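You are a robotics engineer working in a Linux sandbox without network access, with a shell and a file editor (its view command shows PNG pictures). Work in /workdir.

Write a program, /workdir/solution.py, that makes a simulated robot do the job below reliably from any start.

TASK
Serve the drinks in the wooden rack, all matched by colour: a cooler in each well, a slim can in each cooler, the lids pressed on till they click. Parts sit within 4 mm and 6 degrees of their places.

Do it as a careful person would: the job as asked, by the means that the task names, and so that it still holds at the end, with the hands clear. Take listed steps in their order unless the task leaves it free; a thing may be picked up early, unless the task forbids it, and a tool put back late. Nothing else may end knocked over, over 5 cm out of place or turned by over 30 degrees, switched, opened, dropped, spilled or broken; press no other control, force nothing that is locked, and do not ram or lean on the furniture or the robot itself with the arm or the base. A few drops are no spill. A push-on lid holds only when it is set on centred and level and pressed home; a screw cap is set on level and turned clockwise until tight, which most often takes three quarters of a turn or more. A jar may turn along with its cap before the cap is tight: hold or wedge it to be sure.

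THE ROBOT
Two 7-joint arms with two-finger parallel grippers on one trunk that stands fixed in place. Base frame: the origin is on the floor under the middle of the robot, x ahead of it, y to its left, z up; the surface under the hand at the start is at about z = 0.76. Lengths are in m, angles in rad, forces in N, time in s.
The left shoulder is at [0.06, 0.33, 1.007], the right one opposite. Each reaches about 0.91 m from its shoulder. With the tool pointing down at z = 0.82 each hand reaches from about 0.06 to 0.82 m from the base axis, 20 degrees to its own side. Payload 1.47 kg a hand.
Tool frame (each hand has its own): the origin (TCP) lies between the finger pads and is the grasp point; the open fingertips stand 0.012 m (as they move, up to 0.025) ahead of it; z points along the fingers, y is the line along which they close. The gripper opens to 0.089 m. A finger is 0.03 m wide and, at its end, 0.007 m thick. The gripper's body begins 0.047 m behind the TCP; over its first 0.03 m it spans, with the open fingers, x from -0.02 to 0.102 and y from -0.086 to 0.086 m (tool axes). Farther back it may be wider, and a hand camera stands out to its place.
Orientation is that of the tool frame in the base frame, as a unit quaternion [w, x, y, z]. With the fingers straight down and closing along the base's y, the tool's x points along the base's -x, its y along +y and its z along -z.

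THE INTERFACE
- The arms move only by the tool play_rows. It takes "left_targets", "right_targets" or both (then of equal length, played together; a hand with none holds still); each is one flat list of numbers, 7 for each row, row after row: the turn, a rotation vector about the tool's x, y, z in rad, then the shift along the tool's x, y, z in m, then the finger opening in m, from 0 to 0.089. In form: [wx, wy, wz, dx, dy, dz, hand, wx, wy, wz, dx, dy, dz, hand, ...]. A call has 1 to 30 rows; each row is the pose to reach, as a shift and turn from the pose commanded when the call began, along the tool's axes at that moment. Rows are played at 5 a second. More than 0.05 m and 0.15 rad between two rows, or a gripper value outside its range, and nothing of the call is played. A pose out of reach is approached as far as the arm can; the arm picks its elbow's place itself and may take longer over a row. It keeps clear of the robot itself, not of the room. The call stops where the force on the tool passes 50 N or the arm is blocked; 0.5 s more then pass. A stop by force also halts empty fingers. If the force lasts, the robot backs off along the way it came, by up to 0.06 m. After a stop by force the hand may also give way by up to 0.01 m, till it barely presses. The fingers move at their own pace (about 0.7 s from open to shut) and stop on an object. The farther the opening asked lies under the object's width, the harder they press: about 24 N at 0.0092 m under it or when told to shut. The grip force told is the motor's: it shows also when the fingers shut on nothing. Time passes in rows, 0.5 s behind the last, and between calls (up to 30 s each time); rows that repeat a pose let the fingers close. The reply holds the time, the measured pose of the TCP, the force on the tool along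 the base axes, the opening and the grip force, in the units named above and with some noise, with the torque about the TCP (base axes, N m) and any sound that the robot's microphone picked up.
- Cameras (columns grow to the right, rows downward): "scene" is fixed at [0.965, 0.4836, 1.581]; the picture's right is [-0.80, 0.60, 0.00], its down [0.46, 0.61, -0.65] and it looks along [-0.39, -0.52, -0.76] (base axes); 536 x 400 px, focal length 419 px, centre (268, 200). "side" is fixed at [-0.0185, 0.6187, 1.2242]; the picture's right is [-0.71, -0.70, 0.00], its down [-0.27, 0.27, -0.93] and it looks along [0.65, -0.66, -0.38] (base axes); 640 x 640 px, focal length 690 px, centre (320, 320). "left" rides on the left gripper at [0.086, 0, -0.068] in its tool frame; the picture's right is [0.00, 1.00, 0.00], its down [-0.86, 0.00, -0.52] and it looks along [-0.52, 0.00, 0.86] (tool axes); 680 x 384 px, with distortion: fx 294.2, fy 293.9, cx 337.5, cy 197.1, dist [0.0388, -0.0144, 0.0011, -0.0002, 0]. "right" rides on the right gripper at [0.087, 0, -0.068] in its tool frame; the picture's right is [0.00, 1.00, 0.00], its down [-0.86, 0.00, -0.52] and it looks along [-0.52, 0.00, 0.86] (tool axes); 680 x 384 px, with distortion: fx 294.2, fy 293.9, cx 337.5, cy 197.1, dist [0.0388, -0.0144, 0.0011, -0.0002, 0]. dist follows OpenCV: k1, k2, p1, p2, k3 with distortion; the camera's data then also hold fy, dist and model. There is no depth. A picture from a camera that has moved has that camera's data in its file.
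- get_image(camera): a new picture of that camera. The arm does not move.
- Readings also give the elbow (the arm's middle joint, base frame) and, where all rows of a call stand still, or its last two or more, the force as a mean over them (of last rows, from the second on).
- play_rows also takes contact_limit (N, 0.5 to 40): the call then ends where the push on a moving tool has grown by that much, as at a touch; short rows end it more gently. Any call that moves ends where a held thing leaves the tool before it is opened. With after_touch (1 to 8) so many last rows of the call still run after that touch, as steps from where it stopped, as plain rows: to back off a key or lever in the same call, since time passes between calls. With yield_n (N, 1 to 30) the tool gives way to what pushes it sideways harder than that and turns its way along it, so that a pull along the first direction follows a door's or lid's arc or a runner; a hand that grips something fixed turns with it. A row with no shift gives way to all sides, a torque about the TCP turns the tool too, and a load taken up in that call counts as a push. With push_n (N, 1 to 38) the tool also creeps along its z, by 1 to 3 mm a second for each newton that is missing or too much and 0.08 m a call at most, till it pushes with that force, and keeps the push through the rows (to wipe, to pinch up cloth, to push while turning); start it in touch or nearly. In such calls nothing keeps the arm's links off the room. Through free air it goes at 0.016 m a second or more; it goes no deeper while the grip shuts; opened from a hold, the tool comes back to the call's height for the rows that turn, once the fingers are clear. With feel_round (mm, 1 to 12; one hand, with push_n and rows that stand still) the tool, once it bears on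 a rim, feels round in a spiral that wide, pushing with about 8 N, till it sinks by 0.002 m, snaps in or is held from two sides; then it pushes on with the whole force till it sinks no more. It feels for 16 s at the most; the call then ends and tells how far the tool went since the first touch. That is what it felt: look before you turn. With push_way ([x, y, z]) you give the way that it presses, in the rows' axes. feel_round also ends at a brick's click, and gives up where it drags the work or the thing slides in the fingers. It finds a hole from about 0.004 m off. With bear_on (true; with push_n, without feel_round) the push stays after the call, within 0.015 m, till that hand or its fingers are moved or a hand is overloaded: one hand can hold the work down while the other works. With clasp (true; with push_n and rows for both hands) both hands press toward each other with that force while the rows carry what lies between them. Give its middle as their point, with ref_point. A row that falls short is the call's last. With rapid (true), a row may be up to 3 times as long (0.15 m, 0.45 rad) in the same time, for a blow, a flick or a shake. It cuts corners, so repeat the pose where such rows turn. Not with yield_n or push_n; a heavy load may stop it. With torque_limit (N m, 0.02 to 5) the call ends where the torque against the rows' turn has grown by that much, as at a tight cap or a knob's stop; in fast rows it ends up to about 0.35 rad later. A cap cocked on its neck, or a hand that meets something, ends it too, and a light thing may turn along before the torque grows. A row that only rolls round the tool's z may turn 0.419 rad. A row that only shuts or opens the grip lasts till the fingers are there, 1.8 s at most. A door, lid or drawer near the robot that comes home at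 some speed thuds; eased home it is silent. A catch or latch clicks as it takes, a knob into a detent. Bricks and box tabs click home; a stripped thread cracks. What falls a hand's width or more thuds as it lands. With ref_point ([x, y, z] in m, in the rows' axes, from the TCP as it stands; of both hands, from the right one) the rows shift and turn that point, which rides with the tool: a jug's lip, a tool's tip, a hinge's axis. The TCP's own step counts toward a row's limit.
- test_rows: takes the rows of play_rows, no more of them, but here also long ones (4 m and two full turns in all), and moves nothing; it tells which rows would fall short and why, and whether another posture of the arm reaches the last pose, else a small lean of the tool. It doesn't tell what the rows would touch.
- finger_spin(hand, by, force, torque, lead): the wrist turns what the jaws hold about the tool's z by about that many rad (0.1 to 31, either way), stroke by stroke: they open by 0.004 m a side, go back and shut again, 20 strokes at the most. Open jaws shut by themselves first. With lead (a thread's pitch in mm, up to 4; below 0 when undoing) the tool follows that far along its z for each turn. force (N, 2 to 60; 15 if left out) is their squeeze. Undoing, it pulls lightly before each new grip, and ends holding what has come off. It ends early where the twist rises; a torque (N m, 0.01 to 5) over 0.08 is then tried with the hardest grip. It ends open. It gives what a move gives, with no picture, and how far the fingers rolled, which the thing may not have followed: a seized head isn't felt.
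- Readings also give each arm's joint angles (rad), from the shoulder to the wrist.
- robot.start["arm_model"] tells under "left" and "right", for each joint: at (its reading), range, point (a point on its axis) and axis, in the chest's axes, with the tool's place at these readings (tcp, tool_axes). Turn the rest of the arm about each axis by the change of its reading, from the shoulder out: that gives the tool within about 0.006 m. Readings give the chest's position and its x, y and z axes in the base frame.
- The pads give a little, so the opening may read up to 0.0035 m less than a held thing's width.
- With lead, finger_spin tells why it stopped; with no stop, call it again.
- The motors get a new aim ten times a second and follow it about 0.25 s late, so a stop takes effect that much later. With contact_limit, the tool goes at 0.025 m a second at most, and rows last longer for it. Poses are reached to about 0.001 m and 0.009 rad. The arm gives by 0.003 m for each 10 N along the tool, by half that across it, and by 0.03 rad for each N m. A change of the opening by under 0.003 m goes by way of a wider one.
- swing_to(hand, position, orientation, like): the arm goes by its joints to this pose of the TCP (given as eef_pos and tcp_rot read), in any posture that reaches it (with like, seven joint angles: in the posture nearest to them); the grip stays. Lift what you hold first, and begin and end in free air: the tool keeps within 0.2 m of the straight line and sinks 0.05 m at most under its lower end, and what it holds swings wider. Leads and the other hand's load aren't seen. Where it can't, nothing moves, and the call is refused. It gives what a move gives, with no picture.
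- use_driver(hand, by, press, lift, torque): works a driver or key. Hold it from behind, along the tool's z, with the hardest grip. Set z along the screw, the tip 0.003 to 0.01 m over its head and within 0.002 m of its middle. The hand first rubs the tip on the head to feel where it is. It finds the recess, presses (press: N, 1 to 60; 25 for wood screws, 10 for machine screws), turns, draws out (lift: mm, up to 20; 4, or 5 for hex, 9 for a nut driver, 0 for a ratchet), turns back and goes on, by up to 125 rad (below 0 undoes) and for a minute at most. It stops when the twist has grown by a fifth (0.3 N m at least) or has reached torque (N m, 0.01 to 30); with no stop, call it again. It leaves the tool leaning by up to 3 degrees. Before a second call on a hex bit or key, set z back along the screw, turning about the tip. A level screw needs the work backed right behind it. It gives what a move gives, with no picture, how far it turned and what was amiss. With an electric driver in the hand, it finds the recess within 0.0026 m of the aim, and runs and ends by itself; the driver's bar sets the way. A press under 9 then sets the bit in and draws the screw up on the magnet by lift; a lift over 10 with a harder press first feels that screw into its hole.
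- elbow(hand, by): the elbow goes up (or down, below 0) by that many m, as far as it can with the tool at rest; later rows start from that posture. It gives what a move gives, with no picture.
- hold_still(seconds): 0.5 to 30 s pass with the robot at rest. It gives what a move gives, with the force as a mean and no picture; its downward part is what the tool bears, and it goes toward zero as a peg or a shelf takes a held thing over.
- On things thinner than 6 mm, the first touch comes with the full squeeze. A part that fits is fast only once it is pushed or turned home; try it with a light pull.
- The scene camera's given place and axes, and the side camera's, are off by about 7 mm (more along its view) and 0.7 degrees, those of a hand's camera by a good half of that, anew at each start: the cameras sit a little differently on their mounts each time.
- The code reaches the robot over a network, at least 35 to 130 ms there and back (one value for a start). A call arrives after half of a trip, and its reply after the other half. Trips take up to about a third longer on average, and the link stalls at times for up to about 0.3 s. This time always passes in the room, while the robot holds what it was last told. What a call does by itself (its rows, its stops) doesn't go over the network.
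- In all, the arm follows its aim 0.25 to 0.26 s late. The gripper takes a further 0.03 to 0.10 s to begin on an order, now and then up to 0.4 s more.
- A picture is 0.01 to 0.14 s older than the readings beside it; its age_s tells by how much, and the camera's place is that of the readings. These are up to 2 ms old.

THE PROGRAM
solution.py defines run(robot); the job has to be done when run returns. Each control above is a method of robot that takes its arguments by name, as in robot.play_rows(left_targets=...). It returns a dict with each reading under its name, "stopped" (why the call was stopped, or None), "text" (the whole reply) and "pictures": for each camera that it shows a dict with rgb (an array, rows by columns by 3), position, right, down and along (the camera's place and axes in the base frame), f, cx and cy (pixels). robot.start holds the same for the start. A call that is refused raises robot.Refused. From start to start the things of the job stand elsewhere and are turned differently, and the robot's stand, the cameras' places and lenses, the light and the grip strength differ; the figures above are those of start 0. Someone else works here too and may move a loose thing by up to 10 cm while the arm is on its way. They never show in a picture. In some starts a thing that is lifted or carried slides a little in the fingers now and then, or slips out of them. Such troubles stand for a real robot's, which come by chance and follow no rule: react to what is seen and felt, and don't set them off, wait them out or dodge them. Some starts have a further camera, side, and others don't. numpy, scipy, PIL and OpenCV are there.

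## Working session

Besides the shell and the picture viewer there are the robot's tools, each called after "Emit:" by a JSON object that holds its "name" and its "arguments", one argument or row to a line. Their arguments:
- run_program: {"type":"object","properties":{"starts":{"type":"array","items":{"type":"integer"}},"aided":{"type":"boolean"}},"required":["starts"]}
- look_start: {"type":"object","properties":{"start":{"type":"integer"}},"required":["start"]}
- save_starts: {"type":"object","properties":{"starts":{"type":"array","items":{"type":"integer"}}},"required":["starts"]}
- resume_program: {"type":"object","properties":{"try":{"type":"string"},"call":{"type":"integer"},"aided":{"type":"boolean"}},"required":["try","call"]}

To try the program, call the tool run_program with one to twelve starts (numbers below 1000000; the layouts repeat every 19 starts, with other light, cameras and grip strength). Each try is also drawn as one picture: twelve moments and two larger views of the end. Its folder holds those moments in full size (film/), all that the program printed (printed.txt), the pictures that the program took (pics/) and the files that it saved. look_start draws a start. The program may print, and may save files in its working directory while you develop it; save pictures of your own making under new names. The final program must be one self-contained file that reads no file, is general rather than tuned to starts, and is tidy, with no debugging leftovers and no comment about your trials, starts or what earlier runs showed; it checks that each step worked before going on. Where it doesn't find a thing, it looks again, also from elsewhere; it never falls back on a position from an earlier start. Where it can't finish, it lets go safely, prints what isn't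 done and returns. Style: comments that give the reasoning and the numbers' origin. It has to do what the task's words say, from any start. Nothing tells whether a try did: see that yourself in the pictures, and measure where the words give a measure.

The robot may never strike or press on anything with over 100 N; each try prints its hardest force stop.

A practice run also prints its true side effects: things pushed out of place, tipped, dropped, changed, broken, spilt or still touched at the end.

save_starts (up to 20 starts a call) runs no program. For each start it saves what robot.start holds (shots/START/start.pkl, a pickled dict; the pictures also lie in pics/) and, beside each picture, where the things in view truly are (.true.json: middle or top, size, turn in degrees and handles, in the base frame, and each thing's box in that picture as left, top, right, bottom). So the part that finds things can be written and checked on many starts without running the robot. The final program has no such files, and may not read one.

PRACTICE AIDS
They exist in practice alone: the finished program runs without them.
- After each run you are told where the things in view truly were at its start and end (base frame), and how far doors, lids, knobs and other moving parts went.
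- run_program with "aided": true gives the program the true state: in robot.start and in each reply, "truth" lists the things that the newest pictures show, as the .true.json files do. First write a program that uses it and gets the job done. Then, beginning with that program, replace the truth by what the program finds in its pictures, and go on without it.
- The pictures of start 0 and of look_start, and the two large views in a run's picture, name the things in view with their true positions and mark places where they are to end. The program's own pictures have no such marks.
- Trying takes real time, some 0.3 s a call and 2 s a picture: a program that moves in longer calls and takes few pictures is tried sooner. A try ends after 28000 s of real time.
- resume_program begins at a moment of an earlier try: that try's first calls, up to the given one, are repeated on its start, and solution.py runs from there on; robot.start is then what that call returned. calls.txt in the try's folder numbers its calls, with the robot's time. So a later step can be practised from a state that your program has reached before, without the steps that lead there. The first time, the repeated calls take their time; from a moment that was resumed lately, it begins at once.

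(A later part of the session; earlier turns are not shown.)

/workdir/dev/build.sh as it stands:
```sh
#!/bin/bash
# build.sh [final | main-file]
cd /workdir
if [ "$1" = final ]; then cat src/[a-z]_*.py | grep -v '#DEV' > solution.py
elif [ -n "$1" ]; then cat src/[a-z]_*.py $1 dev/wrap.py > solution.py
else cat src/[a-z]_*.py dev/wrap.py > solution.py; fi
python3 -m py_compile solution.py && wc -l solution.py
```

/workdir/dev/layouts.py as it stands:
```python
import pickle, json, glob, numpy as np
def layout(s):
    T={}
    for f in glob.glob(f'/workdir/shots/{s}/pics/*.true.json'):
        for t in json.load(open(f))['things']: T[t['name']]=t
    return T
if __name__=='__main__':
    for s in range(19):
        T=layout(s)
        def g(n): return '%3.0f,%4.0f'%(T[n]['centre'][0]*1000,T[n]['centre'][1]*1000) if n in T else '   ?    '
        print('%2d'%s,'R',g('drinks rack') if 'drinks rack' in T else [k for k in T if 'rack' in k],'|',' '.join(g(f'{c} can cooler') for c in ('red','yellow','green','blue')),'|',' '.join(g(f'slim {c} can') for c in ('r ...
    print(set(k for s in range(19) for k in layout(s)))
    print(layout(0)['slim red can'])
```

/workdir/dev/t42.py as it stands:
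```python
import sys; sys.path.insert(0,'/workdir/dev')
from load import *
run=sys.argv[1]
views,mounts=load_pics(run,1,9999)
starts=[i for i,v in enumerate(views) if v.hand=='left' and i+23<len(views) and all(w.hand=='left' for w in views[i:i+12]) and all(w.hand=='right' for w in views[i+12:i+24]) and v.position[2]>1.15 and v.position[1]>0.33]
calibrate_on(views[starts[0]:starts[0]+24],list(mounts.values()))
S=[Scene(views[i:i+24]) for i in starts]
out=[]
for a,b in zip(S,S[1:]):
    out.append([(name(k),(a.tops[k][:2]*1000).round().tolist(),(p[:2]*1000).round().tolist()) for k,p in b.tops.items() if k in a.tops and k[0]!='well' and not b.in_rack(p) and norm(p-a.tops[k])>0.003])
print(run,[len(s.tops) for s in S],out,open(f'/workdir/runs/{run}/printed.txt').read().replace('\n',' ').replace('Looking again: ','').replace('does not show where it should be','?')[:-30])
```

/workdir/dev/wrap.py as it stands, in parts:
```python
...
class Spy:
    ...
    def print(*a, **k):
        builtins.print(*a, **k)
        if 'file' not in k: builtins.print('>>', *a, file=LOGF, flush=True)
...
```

```bash
cd /workdir/dev; timeout 500 python3 t5.py | cut -c1-200; cd ..; bash dev/build.sh final; grep -nE "say\(|TRUE|SPY|truth|dev limit|DEV" solution.py; awk 'length>110' solution.py; python3 -m pyflakes solution.py 2>&1 | head; diff dev/final_039.py solution.py
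```

```text
0 bco:R20 gco:L42 rco:L20 yco:L42 bca:R20 gca:R28 rca:R10 yca:R10 gli:R23 rli:L23 yli:L30 bli:R37(c10 g21 a6 d-13 r2) 20s
1 bco:R20 gco:L42 rco:R10 yco:L28 bca:R20 gca:R28 yca:R10 rca:R10 gli:R23 rli:L23 yli:L30 bli:R46(c12 g43 a10 d-13 r15) 18s
2 gco:R20 bco:R10 rco:R10 yco:L42 gca:R20 bca:R20 yca:R10 rca:R10 gli:R16 bli:R30 rli:L23 yli:L37(c9 g15 a6 d-13 r152) 18s
3 gco:R20 rco:R10 yco:R20 bco:L47(c12 g10 a14 d3 r2)>0.39,0.01 bco:R10 gca:R20 bca:R20 yca:R10 rca:R10 gli:R16 bli:R23 rli:R23 yli:R37(c9 g15 a6 d-13 r9) 17s
4 gco:L28 rco:L10 yco:L20 bco:L35(c10 g9 a0 d-5 r18) gca:L28 bca:R28 rca:L10 yca:R20 gli:L23 rli:L8 yli:L23 bli:L37(c7 g27 a6 d-13 r262) 17s
5 gco:R20 bco:R42 rco:R10 yco:R20(c5 g8 a0 d3 r19) bca:R20 gca:R28 yca:R10 rca:R10 gli:R23 bli:R30 rli:L30 yli:L-18(c7 g20 a0 d-12 r26)>0.50,0.00 yli:R8 16s
6 bco:R10 gco:R28 rco:R10 yco:R42 gca:R20 bca:R20 yca:R10 rca:R10 gli:R16 bli:R23 rli:R30 yli:L16>0.50,0.00 yli:R8 17s
7 gco:R20 rco:L20 bco:R47 yco:R20 gca:R20 bca:R20 yca:R10 rca:R10 gli:R16 bli:R30 rli:L23 yli:L37(c9 g14 a6 d-13 r126) 20s
8 bco:R10 gco:R20 rco:R10 yco:R20 gca:R20 bca:R20 yca:R10 rca:R10 gli:R16 bli:R23 rli:R30 yli:R37(c10 g15 a6 d-13 r5) 19s
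9 bco:R20 rco:R10 gco:R20 yco:R20 bca:R20 gca:R28 yca:R10 rca:R10 gli:R30 bli:R30 rli:L23 yli:L37(c9 g15 a6 d-13 r139) 18s
10 bco:R20 gco:R20 rco:R10 yco:R20(c4 g8 a0 d3 r54) bca:R20 gca:R20 yca:R10 rca:R10 gli:R23 bli:R23 rli:R23 yli:R37(c8 g25 a6 d-13 r12) 17s
11 gco:R20 rco:L28 bco:R42 yco:R20 bca:R20 gca:R20 yca:R10 rca:R10 gli:R23 bli:R30 rli:L23 yli:L37(c10 g15 a6 d-13 r126) 21s
12 gco:R20 rco:R10 bco:R42 yco:R20 bca:R20 gca:R28 yca:R10 rca:R10 gli:R23 rli:L23 bli:R37(c7 g15 a6 d-13 r19) yli:L37(c9 g15 a6 d-13 r139) 19s
13 bco:R20 gco:R28 rco:R10 yco:R42 bca:R20 gca:R28 yca:R10 rca:R10 gli:R23 bli:R30 rli:L23 yli:L37(c10 g15 a6 d-13 r136) 22s
14 gco:R20 rco:R10 yco:R20 bco:R47(c8 g24 a8 d3 r8) bca:R20 gca:R28 yca:R10 rca:R10 gli:R23 bli:R37(c7 g13 a6 d-13 r21) rli:L30 yli:L-9>0.50,0.00 yli:R8 20s
15 bco:R20 gco:L42 rco:L20 yco:L28 gca:R28 bca:R20 yca:R10 rca:R10 rli:L23 gli:L37(c8 g16 a6 d-13 r365) yli:L30 bli:R46(c12 g43 a10 d-13 r15) 27s
16 gco:R20 bco:R10 rco:R10 yco:R20 bca:R20 gca:R28 rca:R10 yca:R10 gli:R23 bli:R30 rli:L23 yli:L37(c9 g15 a6 d-13 r140) 20s
17 gco:L42 rco:L20 yco:L28 bco:R47(c12 g13 a14 d3 r3) bca:R20 gca:R28 yca:R10 rca:R10 gli:R23 rli:L23 yli:L30 bli:R46(c12 g43 a10 d-13 r15) 21s
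18 bco:R20 gco:L42 rco:L20 yco:L42 gca:R28 bca:R20 yca:R10 rca:R10 gli:R23 rli:L23 yli:L30 bli:R46(c12 g43 a10 d-13 r18) 26s
1512 solution.py
python3.13: No module named pyflakes
116a117
> CORNER = 0.024                               # from the TCP to the front corner of a pad that holds a part
822c823,824
<         return 2 * SHAPES[self.kind].radius
---
>         """The diameter, or a chord where the pads' front corners end short of the axis."""
>         return 2 * np.sqrt(SHAPES[self.kind].radius ** 2 - max(self.ahead - CORNER, 0) ** 2)
947c949
< def plan_transfer(scene, key, spot=None):
---
> def plan_transfer(scene, key, spot=None, holds=None):
956c958
<     for hand, grip in itertools.product(SIDE, grips(kind, key in scene.fallen)):
---
>     for hand, grip in itertools.product(SIDE, holds or grips(kind, key in scene.fallen)):
978a981,995
> def plan_draw_in(scene, key):
>     """Brings a part at the edge of reach 4 cm nearer, held by the pads' front corners alone."""
>     kind, top = key[0], scene.tops[key]
>     away = min((top - shoulder(hand) for hand in SIDE), key=norm)
>     spot = at_height(top - 0.04 * level(bearing(away)), TABLE)
>     room = scene.without(key).clearance(spot + 0.02 * UP) - SHAPES[kind].radius
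>     if kind == "lid" or key in scene.fallen or norm(away) < 0.85 or room < 0.005:
>         return None
>     # More lean would straighten the wrist. 13 mm short of the axis, the corners press 25 degrees
>     # askew, which their friction still bears.
>     holds = [Grip(kind, np.radians(tilt), CORNER + short, 0.01, (max(short, 0) / 0.005) ** 2)
>              for tilt, short in itertools.product((47, 52, 56), (-0.003, 0.001, 0.005, 0.009, 0.013))]
>     return plan_transfer(scene, key, spot, holds)
> 
> 
1002,1003c1019,1020
<     # What remains is hemmed in: move the neighbour whose absence helps most.
<     choices = [(best.cost, best)] if best else []
---
>     # What remains is far off or hemmed in: draw it nearer, or move the neighbour that hinders most.
>     choices = [(plan.cost, plan) for plan in (best, *(plan_draw_in(scene, key) for key in keys)) if plan]
1182c1199,1204
<             arm.move(shifted(pose, SURVEY_SHIFTS[number % len(SURVEY_SHIFTS)] - camera_offset(pose)))
---
>             try:
>                 arm.move(shifted(pose, SURVEY_SHIFTS[number % len(SURVEY_SHIFTS)] - camera_offset(pose)))
>             except Trouble:
>                 if arm.stopped != STRETCHED:
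>                     raise
>             # Where a joint's end has stopped the arm, the picture serves as well.
1183a1206,1207
>             if arm.stopped:
>                 arm.unwind()
1393c1417,1419
<         z = clear_height(self.scene, arm.hand, [arm.pose, place], grip.width, arm.pose[2] + 0.03, grip)
---
>         # A hand that is high already rises no further: a joint at its end may bar that.
>         lowest = max(arm.aim[2], place[2] + 0.03)
>         z = clear_height(self.scene, arm.hand, [arm.aim, place], grip.width, lowest, grip)
```

```bash
cd /workdir; cp solution.py dev/final_048.py
```

```text
(no output)
```

Emit:
{"name": "run_program", "arguments": {
  "starts": [512,513,514,515,516,517,518,519,520,526,528,530]
}}

```text
start 512: the program ran to its end; ended at 564 s after 274 calls; force stops 0; side effects: none; picture: runs/048_start512/film.png
truly, at the start (base frame, m): drinks rack middle [0.745, -0.13, 0.777], turned -90.0 degrees; red can cooler middle [0.548, 0.214, 0.809], turned -90.0 degrees; slim red can middle [0.641, 0.034, 0.832], turned -110.0 degrees; yellow can cooler middle [0.863, 0.043, 0.804], turned -77.0 degrees; slim yellow can middle [0.549, 0.124, 0.832], turned -96.0 degrees; green can cooler middle [0.64, 0.214, 0.809], turned -90.0 degrees; slim green can middle [0.549, 0.034, 0.832], turned -82.0 degrees; blue can cooler middle [0.733, 0.034, 0.809], turned -90.0 degrees; slim blue can middle [0.619, 0.111, 0.832], turned 1.0 degrees; red can lid middle [0.732, 0.214, 0.773], turned -90.0 degrees; yellow can lid middle [0.732, 0.304, 0.773], turned -90.0 degrees; green can lid middle [0.555, 0.286, 0.773], turned -2.0 degrees; blue can lid middle [0.64, 0.304, 0.773], turned -90.0 degrees; salt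 shaker middle [0.59, -0.21, 0.804], turned -90.0 degrees; tumbler middle [0.61, -0.35, 0.806], turned -90.0 degrees; serving tray middle [0.641, 0.169, 0.764], turned -90.0 degrees
truly, at the end (base frame, m): drinks rack middle [0.745, -0.13, 0.777], turned -90.0 degrees; red can cooler middle [0.696, -0.083, 0.818], turned -70.0 degrees; slim red can middle [0.696, -0.083, 0.846], turned -99.0 degrees; yellow can cooler middle [0.697, -0.178, 0.818], turned -110.0 degrees; slim yellow can middle [0.697, -0.178, 0.846], turned -126.0 degrees; green can cooler middle [0.793, -0.083, 0.818], turned -100.0 degrees; slim green can middle [0.793, -0.084, 0.846], turned -100.0 degrees; blue can cooler middle [0.793, -0.178, 0.818], turned -122.0 degrees; slim blue can middle [0.794, -0.178, 0.846], turned 43.0 degrees; red can lid middle [0.696, -0.083, 0.916], turned -128.0 degrees; yellow can lid middle [0.697, -0.178, 0.916], turned -171.0 degrees; green can lid middle [0.793, -0.084, 0.916], turned -28.0 degrees; blue can lid middle [0.794, -0.178, 0.916], turned -118.0 degrees; tumbler middle [0.61, -0.35, 0.806], turned -90.0 degrees; salt shaker middle [0.59, -0.21, 0.804], turned -90.0 degrees
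truly, parts that move: orange can ring pull turns from 0 (shut) to 100 (open) degrees: -0 at the start, -0 to -0 on the way, -0 at the end; cassette slot flap turns from 0 (shut) to 90 (open) degrees: -0 at the start, -0 to -0 on the way, -0 at the end; sound switch slides from 0 (shut) to 7 (open) mm: 0 at the start, 0 to 0 on the way, 0 at the end; repeat switch slides from 0 (shut) to 7 (open) mm: 0 at the start, 0 to 0 on the way, 0 at the end; key lock switch slides from 0 (shut) to 7 (open) mm: 0 at the start, 0 to 0 on the way, 0 at the end
All four drinks are served.

start 513: the program ran to its end; ended at 582 s after 275 calls; force stops 0; side effects: none; picture: runs/048_start513/film.png
truly, at the start (base frame, m): drinks rack middle [0.736, -0.138, 0.777], turned -91.0 degrees; red can cooler middle [0.549, 0.213, 0.809], turned -90.0 degrees; slim red can middle [0.64, 0.033, 0.832], turned -110.0 degrees; yellow can cooler middle [0.733, 0.123, 0.809], turned -90.0 degrees; slim yellow can middle [0.556, 0.106, 0.832], turned 5.0 degrees; green can cooler middle [0.641, 0.213, 0.809], turned -90.0 degrees; slim green can middle [0.545, -0.049, 0.827], turned -141.0 degrees; blue can cooler middle [0.732, 0.033, 0.809], turned -90.0 degrees; slim blue can middle [0.641, 0.123, 0.832], turned -68.0 degrees; red can lid middle [0.733, 0.213, 0.773], turned -90.0 degrees; yellow can lid middle [0.733, 0.303, 0.773], turned -90.0 degrees; green can lid middle [0.549, 0.303, 0.773], turned -90.0 degrees; blue can lid middle [0.641, 0.303, 0.773], turned -90.0 degrees; salt shaker middle [0.59, -0.21, 0.804], turned -90.0 degrees; tumbler middle [0.61, -0.35, 0.806], turned -90.0 degrees
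truly, at the end (base frame, m): drinks rack middle [0.736, -0.138, 0.777], turned -91.0 degrees; red can cooler middle [0.69, -0.089, 0.818], turned -80.0 degrees; slim red can middle [0.69, -0.09, 0.846], turned -106.0 degrees; yellow can cooler middle [0.687, -0.186, 0.818], turned -46.0 degrees; slim yellow can middle [0.687, -0.186, 0.846], turned -23.0 degrees; green can cooler middle [0.784, -0.091, 0.818], turned -101.0 degrees; slim green can middle [0.784, -0.09, 0.846], turned -153.0 degrees; blue can cooler middle [0.782, -0.187, 0.818], turned -122.0 degrees; slim blue can middle [0.782, -0.188, 0.846], turned -103.0 degrees; red can lid middle [0.69, -0.09, 0.916], turned -121.0 degrees; yellow can lid middle [0.687, -0.186, 0.916], turned -172.0 degrees; green can lid middle [0.784, -0.09, 0.916], turned -102.0 degrees; blue can lid middle [0.782, -0.188, 0.916], turned -119.0 degrees; tumbler middle [0.61, -0.35, 0.806], turned -90.0 degrees; salt shaker middle [0.59, -0.21, 0.804], turned -90.0 degrees
truly, parts that move: orange can ring pull turns from 0 (shut) to 100 (open) degrees: -0 at the start, -0 to -0 on the way, -0 at the end; cassette slot flap turns from 0 (shut) to 90 (open) degrees: -0 at the start, -0 to -0 on the way, -0 at the end; key lock switch slides from 0 (shut) to 7 (open) mm: 0 at the start, 0 to 0 on the way, 0 at the end
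All four drinks are served.

start 514: the program ran to its end; ended at 733 s after 359 calls; force stops 0; side effects: none; picture: runs/048_start514/film.png
truly, at the start (base frame, m): drinks rack middle [0.745, -0.13, 0.777], turned -90.0 degrees; red can cooler middle [0.563, 0.205, 0.809], turned -90.0 degrees; slim red can middle [0.59, -0.057, 0.827], turned -74.0 degrees; yellow can cooler middle [0.747, 0.115, 0.809], turned -90.0 degrees; slim yellow can middle [0.563, 0.115, 0.832], turned -96.0 degrees; green can cooler middle [0.655, 0.205, 0.809], turned -90.0 degrees; slim green can middle [0.563, 0.025, 0.832], turned -82.0 degrees; blue can cooler middle [0.747, 0.025, 0.809], turned -90.0 degrees; slim blue can middle [0.655, 0.115, 0.832], turned -68.0 degrees; red can lid middle [0.747, 0.205, 0.773], turned -90.0 degrees; yellow can lid middle [0.747, 0.295, 0.773], turned -90.0 degrees; green can lid middle [0.563, 0.295, 0.773], turned -90.0 degrees; blue can lid middle [0.655, 0.295, 0.773], turned -90.0 degrees; salt shaker middle [0.59, -0.21, 0.804], turned -90.0 degrees; serving tray middle [0.655, 0.16, 0.764], turned -90.0 degrees; tumbler middle [0.61, -0.35, 0.806], turned -90.0 degrees
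truly, at the end (base frame, m): drinks rack middle [0.744, -0.13, 0.777], turned -90.0 degrees; red can cooler middle [0.697, -0.082, 0.818], turned -122.0 degrees; slim red can middle [0.698, -0.081, 0.846], turned -65.0 degrees; yellow can cooler middle [0.697, -0.178, 0.818], turned -87.0 degrees; slim yellow can middle [0.696, -0.178, 0.846], turned -124.0 degrees; green can cooler middle [0.794, -0.082, 0.818], turned -96.0 degrees; slim green can middle [0.794, -0.081, 0.846], turned -98.0 degrees; blue can cooler middle [0.793, -0.179, 0.818], turned -121.0 degrees; slim blue can middle [0.794, -0.18, 0.846], turned -93.0 degrees; red can lid middle [0.698, -0.082, 0.916], turned -89.0 degrees; yellow can lid middle [0.696, -0.178, 0.916], turned -170.0 degrees; green can lid middle [0.794, -0.081, 0.916], turned -123.0 degrees; blue can lid middle [0.794, -0.18, 0.916], turned -117.0 degrees; tumbler middle [0.61, -0.35, 0.806], turned -90.0 degrees; salt shaker middle [0.59, -0.21, 0.804], turned -90.0 degrees
truly, parts that move: orange can ring pull turns from 0 (shut) to 100 (open) degrees: -0 at the start, -0 to -0 on the way, -0 at the end; cassette slot flap turns from 0 (shut) to 90 (open) degrees: -0 at the start, -0 to -0 on the way, -0 at the end; sound switch slides from 0 (shut) to 7 (open) mm: 0 at the start, 0 to 0 on the way, 0 at the end; repeat switch slides from 0 (shut) to 7 (open) mm: 0 at the start, 0 to 0 on the way, 0 at the end
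Looking again: the left hand was at the end of its reach.
All four drinks are served.

start 515: the program ran to its end; ended at 587 s after 274 calls; force stops 0; side effects: none; picture: runs/048_start515/film.png
truly, at the start (base frame, m): drinks rack middle [0.735, -0.188, 0.777], turned -91.0 degrees; red can cooler middle [0.535, 0.157, 0.809], turned -91.0 degrees; slim red can middle [0.625, -0.023, 0.832], turned -111.0 degrees; yellow can cooler middle [0.847, 0.043, 0.804], turned -84.0 degrees; slim yellow can middle [0.534, 0.067, 0.832], turned -97.0 degrees; green can cooler middle [0.627, 0.157, 0.809], turned -91.0 degrees; slim green can middle [0.533, -0.022, 0.832], turned -83.0 degrees; blue can cooler middle [0.72, 0.022, 0.809], turned -77.0 degrees; slim blue can middle [0.626, 0.067, 0.832], turned -69.0 degrees; red can lid middle [0.719, 0.156, 0.773], turned -91.0 degrees; yellow can lid middle [0.72, 0.246, 0.773], turned -91.0 degrees; green can lid middle [0.536, 0.247, 0.773], turned -91.0 degrees; blue can lid middle [0.628, 0.247, 0.773], turned -91.0 degrees; salt shaker middle [0.59, -0.26, 0.804], turned -90.0 degrees; serving tray middle [0.626, 0.112, 0.764], turned -91.0 degrees; popcorn bowl middle [0.715, 0.437, 0.825], turned -90.0 degrees
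truly, at the end (base frame, m): drinks rack middle [0.735, -0.188, 0.777], turned -91.0 degrees; red can cooler middle [0.688, -0.139, 0.818], turned -157.0 degrees; slim red can middle [0.689, -0.139, 0.846], turned -92.0 degrees; yellow can cooler middle [0.686, -0.235, 0.818], turned -136.0 degrees; slim yellow can middle [0.686, -0.235, 0.846], turned -128.0 degrees; green can cooler middle [0.784, -0.142, 0.818], turned -124.0 degrees; slim green can middle [0.784, -0.142, 0.846], turned -108.0 degrees; blue can cooler middle [0.782, -0.238, 0.818], turned -97.0 degrees; slim blue can middle [0.782, -0.239, 0.846], turned -104.0 degrees; red can lid middle [0.689, -0.139, 0.916], turned -90.0 degrees; yellow can lid middle [0.686, -0.235, 0.916], turned -164.0 degrees; green can lid middle [0.785, -0.142, 0.916], turned -96.0 degrees; blue can lid middle [0.782, -0.239, 0.916], turned -107.0 degrees; salt shaker middle [0.59, -0.26, 0.804], turned -90.0 degrees; tumbler middle [0.61, -0.4, 0.806], turned -90.0 degrees
truly, parts that move: orange can ring pull turns from 0 (shut) to 100 (open) degrees: -0 at the start, -0 to -0 on the way, -0 at the end; cassette slot flap turns from 0 (shut) to 90 (open) degrees: -0 at the start, -0 to -0 on the way, -0 at the end; tracking knob turns from -90 (shut) to 90 (open) degrees: -0 at the start, -0 to -0 on the way, -0 at the end; sound switch slides from 0 (shut) to 7 (open) mm: 0 at the start, 0 to 0 on the way, 0 at the end; repeat switch slides from 0 (shut) to 7 (open) mm: 0 at the start, 0 to 0 on the way, 0 at the end; key lock switch slides from 0 (shut) to 7 (open) mm: 0 at the start, 0 to 0 on the way, 0 at the end; recorder record button slides from 0 (shut) to 2 (open) mm: -0 at the start, -0 to -0 on the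 way, -0 at the end
All four drinks are served.

start 516: the program ran to its end; ended at 728 s after 346 calls; force stops 0; side effects: none; picture: runs/048_start516/film.png
truly, at the start (base frame, m): drinks rack middle [0.739, -0.232, 0.777], turned -91.0 degrees; red can cooler middle [0.54, 0.116, 0.809], turned -91.0 degrees; slim red can middle [0.627, -0.066, 0.832], turned -111.0 degrees; yellow can cooler middle [0.721, 0.021, 0.809], turned -91.0 degrees; slim yellow can middle [0.537, 0.026, 0.832], turned -97.0 degrees; green can cooler middle [0.632, 0.114, 0.809], turned -91.0 degrees; slim green can middle [0.535, -0.064, 0.832], turned -83.0 degrees; blue can cooler middle [0.887, 0.012, 0.804], turned 170.0 degrees; slim blue can middle [0.629, 0.024, 0.832], turned -69.0 degrees; red can lid middle [0.724, 0.111, 0.773], turned -91.0 degrees; yellow can lid middle [0.726, 0.201, 0.773], turned -91.0 degrees; green can lid middle [0.542, 0.206, 0.773], turned -91.0 degrees; blue can lid middle [0.634, 0.204, 0.773], turned -91.0 degrees; salt shaker middle [0.59, -0.31, 0.804], turned -90.0 degrees; serving tray middle [0.631, 0.069, 0.764], turned -91.0 degrees; tumbler middle [0.61, -0.45, 0.806], turned -90.0 degrees
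truly, at the end (base frame, m): drinks rack middle [0.739, -0.232, 0.777], turned -91.0 degrees; red can cooler middle [0.693, -0.182, 0.818], turned -151.0 degrees; slim red can middle [0.693, -0.182, 0.846], turned -131.0 degrees; yellow can cooler middle [0.69, -0.279, 0.818], turned -123.0 degrees; slim yellow can middle [0.69, -0.279, 0.846], turned -129.0 degrees; green can cooler middle [0.789, -0.185, 0.818], turned -125.0 degrees; slim green can middle [0.789, -0.185, 0.846], turned -109.0 degrees; blue can cooler middle [0.787, -0.282, 0.818], turned 91.0 degrees; slim blue can middle [0.787, -0.282, 0.846], turned -113.0 degrees; red can lid middle [0.693, -0.182, 0.916], turned -96.0 degrees; yellow can lid middle [0.69, -0.279, 0.916], turned -102.0 degrees; green can lid middle [0.789, -0.185, 0.916], turned -125.0 degrees; blue can lid middle [0.787, -0.282, 0.916], turned -108.0 degrees; salt shaker middle [0.59, -0.31, 0.804], turned -90.0 degrees; tumbler middle [0.61, -0.45, 0.806], turned -90.0 degrees
truly, parts that move: orange can ring pull turns from 0 (shut) to 100 (open) degrees: -0 at the start, -0 to -0 on the way, -0 at the end; cassette slot flap turns from 0 (shut) to 90 (open) degrees: -0 at the start, -0 to -0 on the way, -0 at the end; tracking knob turns from -90 (shut) to 90 (open) degrees: -0 at the start, -0 to -0 on the way, -0 at the end; television power button slides from 0 (shut) to 3 (open) mm: -0 at the start, -0 to -0 on the way, -0 at the end; recorder record button slides from 0 (shut) to 2 (open) mm: -0 at the start, -0 to -0 on the way, -0 at the end; sound switch slides from 0 (shut) to 7 (open) mm: 0 at the start, 0 to 0 on the way, 0 at the end; repeat switch slides from 0 (shut) to 7 (open) mm: 0 at the start, 0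 to 0 on the way, 0 at the end; key lock switch slides from 0 (shut) to 7 (open) mm: 0 at the start, 0 to 0 on the way, 0 at the end
Looking again: the green lid does not show where it should be.
All four drinks are served.

start 517: the program ran to its end; ended at 877 s after 416 calls; force stops 0; side effects: none; picture: runs/048_start517/film.png
truly, at the start (base frame, m): drinks rack middle [0.734, -0.023, 0.777], turned -91.0 degrees; red can cooler middle [0.557, 0.317, 0.809], turned -89.0 degrees; slim red can middle [0.651, 0.138, 0.832], turned -109.0 degrees; yellow can cooler middle [0.742, 0.229, 0.809], turned -89.0 degrees; slim yellow can middle [0.558, 0.227, 0.832], turned -95.0 degrees; green can cooler middle [0.649, 0.318, 0.809], turned -89.0 degrees; slim green can middle [0.546, 0.124, 0.832], turned -8.0 degrees; blue can cooler middle [0.743, 0.139, 0.809], turned -89.0 degrees; slim blue can middle [0.65, 0.228, 0.832], turned -67.0 degrees; red can lid middle [0.741, 0.319, 0.773], turned -89.0 degrees; yellow can lid middle [0.74, 0.409, 0.773], turned -89.0 degrees; green can lid middle [0.556, 0.407, 0.773], turned -89.0 degrees; blue can lid middle [0.648, 0.408, 0.773], turned -89.0 degrees; serving tray middle [0.65, 0.273, 0.764], turned -89.0 degrees; salt shaker middle [0.59, -0.11, 0.804], turned -90.0 degrees; popcorn bowl middle [0.715, 0.587, 0.825], turned -90.0 degrees
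truly, at the end (base frame, m): drinks rack middle [0.734, -0.023, 0.777], turned -91.0 degrees; red can cooler middle [0.686, 0.026, 0.818], turned -91.0 degrees; slim red can middle [0.686, 0.026, 0.846], turned -125.0 degrees; yellow can cooler middle [0.687, -0.071, 0.818], turned -113.0 degrees; slim yellow can middle [0.687, -0.071, 0.846], turned -99.0 degrees; green can cooler middle [0.783, 0.024, 0.818], turned -82.0 degrees; slim green can middle [0.783, 0.023, 0.846], turned -31.0 degrees; blue can cooler middle [0.783, -0.072, 0.818], turned -21.0 degrees; slim blue can middle [0.783, -0.072, 0.846], turned -76.0 degrees; red can lid middle [0.686, 0.026, 0.916], turned -140.0 degrees; yellow can lid middle [0.687, -0.071, 0.916], turned 172.0 degrees; green can lid middle [0.783, 0.023, 0.916], turned -76.0 degrees; blue can lid middle [0.783, -0.072, 0.916], turned -157.0 degrees; tumbler middle [0.61, -0.25, 0.806], turned -90.0 degrees
truly, parts that move: orange can ring pull turns from 0 (shut) to 100 (open) degrees: -0 at the start, -0 to -0 on the way, -0 at the end; sound switch slides from 0 (shut) to 7 (open) mm: 0 at the start, 0 to 0 on the way, 0 at the end; repeat switch slides from 0 (shut) to 7 (open) mm: 0 at the start, 0 to 0 on the way, 0 at the end
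Looking again: the left hand was at the end of its reach.
Looking again: the red lid does not show where it should be.
All four drinks are served.

start 518: the program ran to its end; ended at 773 s after 376 calls; force stops 0; side effects: none; picture: runs/048_start518/film.png
truly, at the start (base frame, m): drinks rack middle [0.755, -0.188, 0.777], turned -91.0 degrees; red can cooler middle [0.546, 0.167, 0.809], turned -90.0 degrees; slim red can middle [0.677, -0.02, 0.832], turned -103.0 degrees; yellow can cooler middle [0.73, 0.076, 0.809], turned -90.0 degrees; slim yellow can middle [0.54, 0.093, 0.832], turned -85.0 degrees; green can cooler middle [0.638, 0.166, 0.809], turned -90.0 degrees; slim green can middle [0.546, -0.013, 0.832], turned -82.0 degrees; blue can cooler middle [0.846, 0.012, 0.804], turned 141.0 degrees; slim blue can middle [0.638, 0.076, 0.832], turned -68.0 degrees; red can lid middle [0.73, 0.166, 0.773], turned -90.0 degrees; yellow can lid middle [0.73, 0.256, 0.773], turned -90.0 degrees; green can lid middle [0.546, 0.257, 0.773], turned -90.0 degrees; blue can lid middle [0.638, 0.256, 0.773], turned -90.0 degrees; salt shaker middle [0.59, -0.26, 0.804], turned -90.0 degrees
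truly, at the end (base frame, m): drinks rack middle [0.755, -0.188, 0.777], turned -91.0 degrees; red can cooler middle [0.708, -0.141, 0.818], turned -111.0 degrees; slim red can middle [0.708, -0.141, 0.846], turned -136.0 degrees; yellow can cooler middle [0.707, -0.236, 0.818], turned -163.0 degrees; slim yellow can middle [0.707, -0.237, 0.846], turned -117.0 degrees; green can cooler middle [0.804, -0.14, 0.818], turned -125.0 degrees; slim green can middle [0.804, -0.141, 0.846], turned -94.0 degrees; blue can cooler middle [0.802, -0.238, 0.818], turned 149.0 degrees; slim blue can middle [0.803, -0.238, 0.846], turned -97.0 degrees; red can lid middle [0.708, -0.141, 0.916], turned -83.0 degrees; yellow can lid middle [0.707, -0.237, 0.916], turned -96.0 degrees; green can lid middle [0.804, -0.141, 0.916], turned -81.0 degrees; blue can lid middle [0.803, -0.238, 0.916], turned -121.0 degrees; salt shaker middle [0.59, -0.26, 0.804], turned -90.0 degrees; tumbler middle [0.61, -0.4, 0.806], turned -90.0 degrees
truly, parts that move: tracking knob turns from -90 (shut) to 90 (open) degrees: -0 at the start, -0 to -0 on the way, -0 at the end; orange can ring pull turns from 0 (shut) to 100 (open) degrees: -0 at the start, -0 to -0 on the way, -0 at the end; sound switch slides from 0 (shut) to 7 (open) mm: 0 at the start, 0 to 0 on the way, 0 at the end; repeat switch slides from 0 (shut) to 7 (open) mm: 0 at the start, 0 to 0 on the way, 0 at the end; recorder record button slides from 0 (shut) to 2 (open) mm: -0 at the start, -0 to -0 on the way, -0 at the end; cassette slot flap turns from 0 (shut) to 90 (open) degrees: -0 at the start, -0 to -0 on the way, -0 at the end
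Looking again: the yellow cooler does not show where it should be.
All four drinks are served.

start 519: the program ran to its end; ended at 619 s after 298 calls; force stops 0; side effects: none; picture: runs/048_start519/film.png
truly, at the start (base frame, m): drinks rack middle [0.742, -0.235, 0.777], turned -91.0 degrees; red can cooler middle [0.563, 0.105, 0.809], turned -90.0 degrees; slim red can middle [0.655, -0.075, 0.832], turned -110.0 degrees; yellow can cooler middle [0.863, 0.0, 0.804], turned 64.0 degrees; slim yellow can middle [0.563, 0.015, 0.832], turned -96.0 degrees; green can cooler middle [0.644, 0.105, 0.809], turned -168.0 degrees; slim green can middle [0.563, -0.075, 0.832], turned -82.0 degrees; blue can cooler middle [0.747, -0.075, 0.809], turned -90.0 degrees; slim blue can middle [0.655, 0.015, 0.832], turned -68.0 degrees; red can lid middle [0.733, 0.122, 0.773], turned -93.0 degrees; yellow can lid middle [0.747, 0.195, 0.773], turned -90.0 degrees; green can lid middle [0.563, 0.195, 0.773], turned -90.0 degrees; blue can lid middle [0.644, 0.195, 0.773], turned 20.0 degrees; salt shaker middle [0.59, -0.31, 0.804], turned -90.0 degrees; serving tray middle [0.655, 0.06, 0.764], turned -90.0 degrees; tumbler middle [0.61, -0.45, 0.806], turned -90.0 degrees
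truly, at the end (base frame, m): drinks rack middle [0.738, -0.238, 0.777], turned -89.0 degrees; red can cooler middle [0.689, -0.192, 0.818], turned -157.0 degrees; slim red can middle [0.689, -0.192, 0.846], turned -128.0 degrees; yellow can cooler middle [0.691, -0.288, 0.818], turned 68.0 degrees; slim yellow can middle [0.69, -0.288, 0.846], turned -127.0 degrees; green can cooler middle [0.786, -0.19, 0.818], turned -133.0 degrees; slim green can middle [0.786, -0.19, 0.846], turned -105.0 degrees; blue can cooler middle [0.787, -0.285, 0.818], turned -105.0 degrees; slim blue can middle [0.788, -0.285, 0.846], turned -102.0 degrees; red can lid middle [0.689, -0.192, 0.916], turned -148.0 degrees; yellow can lid middle [0.69, -0.288, 0.916], turned 148.0 degrees; green can lid middle [0.786, -0.19, 0.916], turned -119.0 degrees; blue can lid middle [0.788, -0.285, 0.916], turned 12.0 degrees; salt shaker middle [0.59, -0.31, 0.804], turned -90.0 degrees; tumbler middle [0.61, -0.45, 0.806], turned -90.0 degrees
truly, parts that move: orange can ring pull turns from 0 (shut) to 100 (open) degrees: -0 at the start, -0 to -0 on the way, -0 at the end; cassette slot flap turns from 0 (shut) to 90 (open) degrees: -0 at the start, -0 to -0 on the way, -0 at the end; tracking knob turns from -90 (shut) to 90 (open) degrees: -0 at the start, -0 to -0 on the way, -0 at the end; sound switch slides from 0 (shut) to 7 (open) mm: 0 at the start, 0 to 0 on the way, 0 at the end; repeat switch slides from 0 (shut) to 7 (open) mm: 0 at the start, 0 to 0 on the way, 0 at the end; key lock switch slides from 0 (shut) to 7 (open) mm: 0 at the start, 0 to 0 on the way, 0 at the end; recorder record button slides from 0 (shut) to 2 (open) mm: -0 at the start, -0 to -0 on the way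, -0 at the end; recorder stop button slides from 0 (shut) to 2 (open) mm: -0 at the start, -0 to -0 on the way, -0 at the end
All four drinks are served.

start 520: the program ran to its end; ended at 708 s after 334 calls; force stops 0; side effects: none; picture: runs/048_start520/film.png
truly, at the start (base frame, m): drinks rack middle [0.728, -0.188, 0.777], turned -89.0 degrees; red can cooler middle [0.563, 0.155, 0.809], turned -90.0 degrees; slim red can middle [0.655, -0.025, 0.832], turned -110.0 degrees; yellow can cooler middle [0.747, 0.065, 0.809], turned -90.0 degrees; slim yellow can middle [0.582, 0.061, 0.832], turned -91.0 degrees; green can cooler middle [0.655, 0.155, 0.809], turned -90.0 degrees; slim green can middle [0.545, -0.039, 0.832], turned 135.0 degrees; blue can cooler middle [0.874, -0.017, 0.804], turned -136.0 degrees; slim blue can middle [0.655, 0.065, 0.832], turned -68.0 degrees; red can lid middle [0.747, 0.155, 0.773], turned -90.0 degrees; yellow can lid middle [0.747, 0.245, 0.773], turned -90.0 degrees; green can lid middle [0.563, 0.245, 0.773], turned -90.0 degrees; blue can lid middle [0.655, 0.245, 0.773], turned -90.0 degrees; salt shaker middle [0.59, -0.26, 0.804], turned -90.0 degrees; tumbler middle [0.61, -0.4, 0.806], turned -90.0 degrees
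truly, at the end (base frame, m): drinks rack middle [0.728, -0.188, 0.777], turned -89.0 degrees; red can cooler middle [0.68, -0.142, 0.818], turned -93.0 degrees; slim red can middle [0.68, -0.143, 0.846], turned -131.0 degrees; yellow can cooler middle [0.682, -0.238, 0.818], turned -127.0 degrees; slim yellow can middle [0.682, -0.238, 0.846], turned -118.0 degrees; green can cooler middle [0.776, -0.14, 0.818], turned -37.0 degrees; slim green can middle [0.776, -0.14, 0.846], turned 126.0 degrees; blue can cooler middle [0.778, -0.235, 0.818], turned -134.0 degrees; slim blue can middle [0.778, -0.235, 0.846], turned -64.0 degrees; red can lid middle [0.68, -0.143, 0.916], turned -91.0 degrees; yellow can lid middle [0.682, -0.238, 0.916], turned -170.0 degrees; green can lid middle [0.776, -0.14, 0.916], turned -116.0 degrees; blue can lid middle [0.778, -0.235, 0.916], turned -119.0 degrees; salt shaker middle [0.59, -0.26, 0.804], turned -90.0 degrees; tumbler middle [0.61, -0.4, 0.806], turned -90.0 degrees
truly, parts that move: orange can ring pull turns from 0 (shut) to 100 (open) degrees: -0 at the start, -0 to -0 on the way, -0 at the end; recorder eject button slides from 0 (shut) to 2 (open) mm: -0 at the start, -0 to -0 on the way, -0 at the end; cassette slot flap turns from 0 (shut) to 90 (open) degrees: -0 at the start, -0 to -0 on the way, -0 at the end; tracking knob turns from -90 (shut) to 90 (open) degrees: -0 at the start, -0 to -0 on the way, -0 at the end; sound switch slides from 0 (shut) to 7 (open) mm: 0 at the start, 0 to 0 on the way, 0 at the end; repeat switch slides from 0 (shut) to 7 (open) mm: 0 at the start, 0 to 0 on the way, 0 at the end; key lock switch slides from 0 (shut) to 7 (open) mm: 0 at the start, 0 to 0 on the way, 0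 at the end
Looking again: the green cooler does not show where it should be.
All four drinks are served.

start 526: the program ran to its end; ended at 544 s after 269 calls; force stops 0; side effects: none; picture: runs/048_start526/film.png
truly, at the start (base frame, m): drinks rack middle [0.745, -0.182, 0.777], turned -90.0 degrees; red can cooler middle [0.552, 0.163, 0.809], turned -91.0 degrees; slim red can middle [0.615, -0.004, 0.832], turned 90.0 degrees; yellow can cooler middle [0.843, -0.015, 0.804], turned -19.0 degrees; slim yellow can middle [0.55, 0.073, 0.832], turned -97.0 degrees; green can cooler middle [0.644, 0.162, 0.809], turned -91.0 degrees; slim green can middle [0.531, -0.027, 0.832], turned 134.0 degrees; blue can cooler middle [0.733, -0.02, 0.809], turned -91.0 degrees; slim blue can middle [0.678, 0.084, 0.832], turned 88.0 degrees; red can lid middle [0.719, 0.171, 0.773], turned -84.0 degrees; yellow can lid middle [0.737, 0.25, 0.773], turned -91.0 degrees; green can lid middle [0.553, 0.253, 0.773], turned -91.0 degrees; blue can lid middle [0.658, 0.248, 0.773], turned -1.0 degrees; salt shaker middle [0.59, -0.26, 0.804], turned -90.0 degrees; serving tray middle [0.643, 0.117, 0.764], turned -91.0 degrees; tumbler middle [0.61, -0.4, 0.806], turned -90.0 degrees
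truly, at the end (base frame, m): drinks rack middle [0.745, -0.182, 0.777], turned -90.0 degrees; red can cooler middle [0.697, -0.134, 0.818], turned -126.0 degrees; slim red can middle [0.698, -0.134, 0.846], turned 62.0 degrees; yellow can cooler middle [0.697, -0.229, 0.818], turned -18.0 degrees; slim yellow can middle [0.697, -0.229, 0.846], turned -128.0 degrees; green can cooler middle [0.793, -0.134, 0.818], turned -158.0 degrees; slim green can middle [0.792, -0.134, 0.846], turned 79.0 degrees; blue can cooler middle [0.794, -0.23, 0.818], turned -123.0 degrees; slim blue can middle [0.794, -0.23, 0.846], turned 62.0 degrees; red can lid middle [0.698, -0.134, 0.916], turned -70.0 degrees; yellow can lid middle [0.697, -0.229, 0.916], turned -165.0 degrees; green can lid middle [0.792, -0.134, 0.916], turned -88.0 degrees; blue can lid middle [0.794, -0.23, 0.916], turned -29.0 degrees; salt shaker middle [0.59, -0.26, 0.804], turned -90.0 degrees; tumbler middle [0.61, -0.4, 0.806], turned -90.0 degrees
truly, parts that move: orange can ring pull turns from 0 (shut) to 100 (open) degrees: -0 at the start, -0 to -0 on the way, -0 at the end; tracking knob turns from -90 (shut) to 90 (open) degrees: -0 at the start, -0 to -0 on the way, -0 at the end; sound switch slides from 0 (shut) to 7 (open) mm: 0 at the start, 0 to 0 on the way, 0 at the end; repeat switch slides from 0 (shut) to 7 (open) mm: 0 at the start, 0 to 0 on the way, 0 at the end; key lock switch slides from 0 (shut) to 7 (open) mm: 0 at the start, 0 to 0 on the way, 0 at the end
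All four drinks are served.

start 528: the program ran to its end; ended at 721 s after 344 calls; force stops 0; side effects: none; picture: runs/048_start528/film.png
truly, at the start (base frame, m): drinks rack middle [0.745, -0.13, 0.777], turned -90.0 degrees; red can cooler middle [0.563, 0.278, 0.809], turned 117.0 degrees; slim red can middle [0.655, 0.025, 0.832], turned -110.0 degrees; yellow can cooler middle [0.747, 0.115, 0.809], turned -90.0 degrees; slim yellow can middle [0.578, 0.141, 0.832], turned -171.0 degrees; green can cooler middle [0.655, 0.205, 0.809], turned -90.0 degrees; slim green can middle [0.562, 0.043, 0.832], turned 18.0 degrees; blue can cooler middle [0.747, 0.025, 0.809], turned -90.0 degrees; slim blue can middle [0.655, 0.115, 0.832], turned -68.0 degrees; red can lid middle [0.747, 0.205, 0.773], turned -90.0 degrees; yellow can lid middle [0.747, 0.295, 0.773], turned -90.0 degrees; green can lid middle [0.541, 0.43, 0.768], turned 113.0 degrees; blue can lid middle [0.655, 0.295, 0.773], turned -90.0 degrees; salt shaker middle [0.59, -0.21, 0.804], turned -90.0 degrees; serving tray middle [0.655, 0.16, 0.764], turned -90.0 degrees; tumbler middle [0.61, -0.35, 0.806], turned -90.0 degrees
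truly, at the end (base frame, m): drinks rack middle [0.745, -0.13, 0.777], turned -90.0 degrees; red can cooler middle [0.698, -0.082, 0.818], turned 68.0 degrees; slim red can middle [0.698, -0.081, 0.846], turned -105.0 degrees; yellow can cooler middle [0.697, -0.178, 0.818], turned -57.0 degrees; slim yellow can middle [0.697, -0.178, 0.846], turned 160.0 degrees; green can cooler middle [0.793, -0.081, 0.818], turned -83.0 degrees; slim green can middle [0.793, -0.081, 0.846], turned 37.0 degrees; blue can cooler middle [0.793, -0.178, 0.818], turned -122.0 degrees; slim blue can middle [0.794, -0.178, 0.846], turned -63.0 degrees; red can lid middle [0.698, -0.081, 0.916], turned -127.0 degrees; yellow can lid middle [0.697, -0.178, 0.916], turned -162.0 degrees; green can lid middle [0.793, -0.081, 0.916], turned 72.0 degrees; blue can lid middle [0.794, -0.178, 0.916], turned -117.0 degrees; tumbler middle [0.61, -0.35, 0.806], turned -90.0 degrees; salt shaker middle [0.59, -0.21, 0.804], turned -90.0 degrees
truly, parts that move: orange can ring pull turns from 0 (shut) to 100 (open) degrees: -0 at the start, -0 to -0 on the way, -0 at the end; selector sixth input button slides from 0 (shut) to 3 (open) mm: -0 at the start, -0 to -0 on the way, -0 at the end; cassette slot flap turns from 0 (shut) to 90 (open) degrees: -0 at the start, -0 to -0 on the way, -0 at the end; sound switch slides from 0 (shut) to 7 (open) mm: 0 at the start, 0 to 0 on the way, 0 at the end; repeat switch slides from 0 (shut) to 7 (open) mm: 0 at the start, 0 to 0 on the way, 0 at the end
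Looking again: the left hand was at the end of its reach.
All four drinks are served.

start 530: the program ran to its end; ended at 736 s after 349 calls; force stops 0; side effects: none; picture: runs/048_start530/film.png
truly, at the start (base frame, m): drinks rack middle [0.745, -0.13, 0.777], turned -90.0 degrees; red can cooler middle [0.563, 0.205, 0.809], turned -90.0 degrees; slim red can middle [0.655, 0.025, 0.832], turned -110.0 degrees; yellow can cooler middle [0.747, 0.115, 0.809], turned -90.0 degrees; slim yellow can middle [0.563, 0.115, 0.832], turned -96.0 degrees; green can cooler middle [0.655, 0.205, 0.809], turned -90.0 degrees; slim green can middle [0.545, 0.014, 0.832], turned 70.0 degrees; blue can cooler middle [0.877, 0.025, 0.804], turned 162.0 degrees; slim blue can middle [0.655, 0.115, 0.832], turned -68.0 degrees; red can lid middle [0.747, 0.205, 0.773], turned -90.0 degrees; yellow can lid middle [0.747, 0.295, 0.773], turned -90.0 degrees; green can lid middle [0.552, 0.299, 0.773], turned 89.0 degrees; blue can lid middle [0.655, 0.295, 0.773], turned -90.0 degrees; salt shaker middle [0.59, -0.21, 0.804], turned -90.0 degrees; tumbler middle [0.61, -0.35, 0.806], turned -90.0 degrees; serving tray middle [0.655, 0.16, 0.764], turned -90.0 degrees
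truly, at the end (base frame, m): drinks rack middle [0.745, -0.13, 0.777], turned -90.0 degrees; red can cooler middle [0.696, -0.083, 0.818], turned -107.0 degrees; slim red can middle [0.696, -0.083, 0.846], turned -97.0 degrees; yellow can cooler middle [0.697, -0.179, 0.818], turned -88.0 degrees; slim yellow can middle [0.698, -0.178, 0.846], turned -124.0 degrees; green can cooler middle [0.794, -0.083, 0.818], turned -69.0 degrees; slim green can middle [0.794, -0.083, 0.846], turned 61.0 degrees; blue can cooler middle [0.794, -0.179, 0.818], turned 126.0 degrees; slim blue can middle [0.793, -0.179, 0.846], turned -103.0 degrees; red can lid middle [0.696, -0.083, 0.916], turned -127.0 degrees; yellow can lid middle [0.698, -0.178, 0.916], turned -171.0 degrees; green can lid middle [0.794, -0.083, 0.916], turned 55.0 degrees; blue can lid middle [0.793, -0.179, 0.916], turned -153.0 degrees; tumbler middle [0.61, -0.35, 0.806], turned -90.0 degrees; salt shaker middle [0.59, -0.21, 0.804], turned -90.0 degrees
truly, parts that move: orange can ring pull turns from 0 (shut) to 100 (open) degrees: -0 at the start, -0 to -0 on the way, -0 at the end; cassette slot flap turns from 0 (shut) to 90 (open) degrees: -0 at the start, -0 to -0 on the way, -0 at the end; sound switch slides from 0 (shut) to 7 (open) mm: 0 at the start, 0 to 0 on the way, 0 at the end; repeat switch slides from 0 (shut) to 7 (open) mm: 0 at the start, 0 to 0 on the way, 0 at the end; key lock switch slides from 0 (shut) to 7 (open) mm: 0 at the start, 0 to 0 on the way, 0 at the end; recorder stop button slides from 0 (shut) to 2 (open) mm: -0 at the start, -0 to -0 on the way, -0 at the end
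Looking again: the red cooler does not show where it should be.
All four drinks are served.
```

```bash
cd /workdir; cmp solution.py dev/final_048.py && echo same; for s in 514 517 528; do echo -n "$s: "; grep -vE "play_rows$|get_image$" runs/048_start$s/calls.txt | tr '\n' ';'; echo; done; cd dev; for s in 048_start514 048_start517 048_start528; do timeout 180 python3 t42.py $s; done
```

```text
same
514: 1 3.5 s swing_to;2 6.8 s swing_to;231 480.0 s hold_still;239 499.5 s hold_still;243 508.1 s swing_to;
517: 1 4.0 s swing_to;2 7.3 s swing_to;201 437.2 s swing_to;215 463.5 s hold_still;223 483.6 s hold_still;227 491.8 s swing_to;300 639.5 s hold_still;
528: 1 3.7 s swing_to;2 7.1 s swing_to;115 251.2 s hold_still;123 270.0 s hold_still;127 279.1 s swing_to;
048_start514 [16, 16] [[('red lid', [747.0, 205.0], [480.0, -9.0])]] the left hand was at the end of its reach
048_start517 [16, 16, 16] [[('green lid', [557.0, 407.0], [502.0, -0.0])], [('red lid', [742.0, 319.0], [666.0, 313.0])]] the left hand was at the end of its reach. the red lid ?
048_start528 [16, 16] [[('yellow cooler', [746.0, 114.0], [490.0, -81.0])]] the left hand was at the end of its reach
```

```bash
cd /workdir; cat runs/039_start414/printed.txt; N=$(grep hold_still runs/039_start414/calls.txt | head -1 | cut -d' ' -f1); sed -n "$((N-14)),$((N+4))p" runs/039_start414/calls.txt | tr '\n' ';'
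```

```text
Looking again: the red lid did not go home.
All four drinks are served.
200 424.1 s get_image;201 425.8 s play_rows;202 425.9 s get_image;203 426.9 s play_rows;204 432.5 s play_rows;205 432.6 s get_image;206 434.2 s play_rows;207 435.3 s play_rows;208 437.9 s play_rows;209 439.1 s play_rows;210 440.7 s play_rows;211 457.8 s play_rows;212 459.3 s play_rows;213 461.1 s play_rows;214 463.2 s hold_still;215 464.1 s play_rows;216 465.7 s hold_still;217 469.7 s play_rows;218 478.0 s play_rows;
```

```bash
cd /workdir; cat > dev/m_state.py <<'EOF'


def run(robot):
    print("\n".join(l for l in robot.start.get("text", "").splitlines() if not l.startswith(("right", "chest"))) if robot.start["left_finger_force"] > 5 else robot.start.get("text"))
    r2 = robot.get_image(camera="left" if robot.start["left_finger_force"] > 5 else "right")
    for t in r2["truth"]:
        if "red" in t["name"]: print({k: v for k, v in t.items() if k != "box"})
EOF
bash dev/build.sh dev/m_state.py
```

```text
1596 solution.py
```

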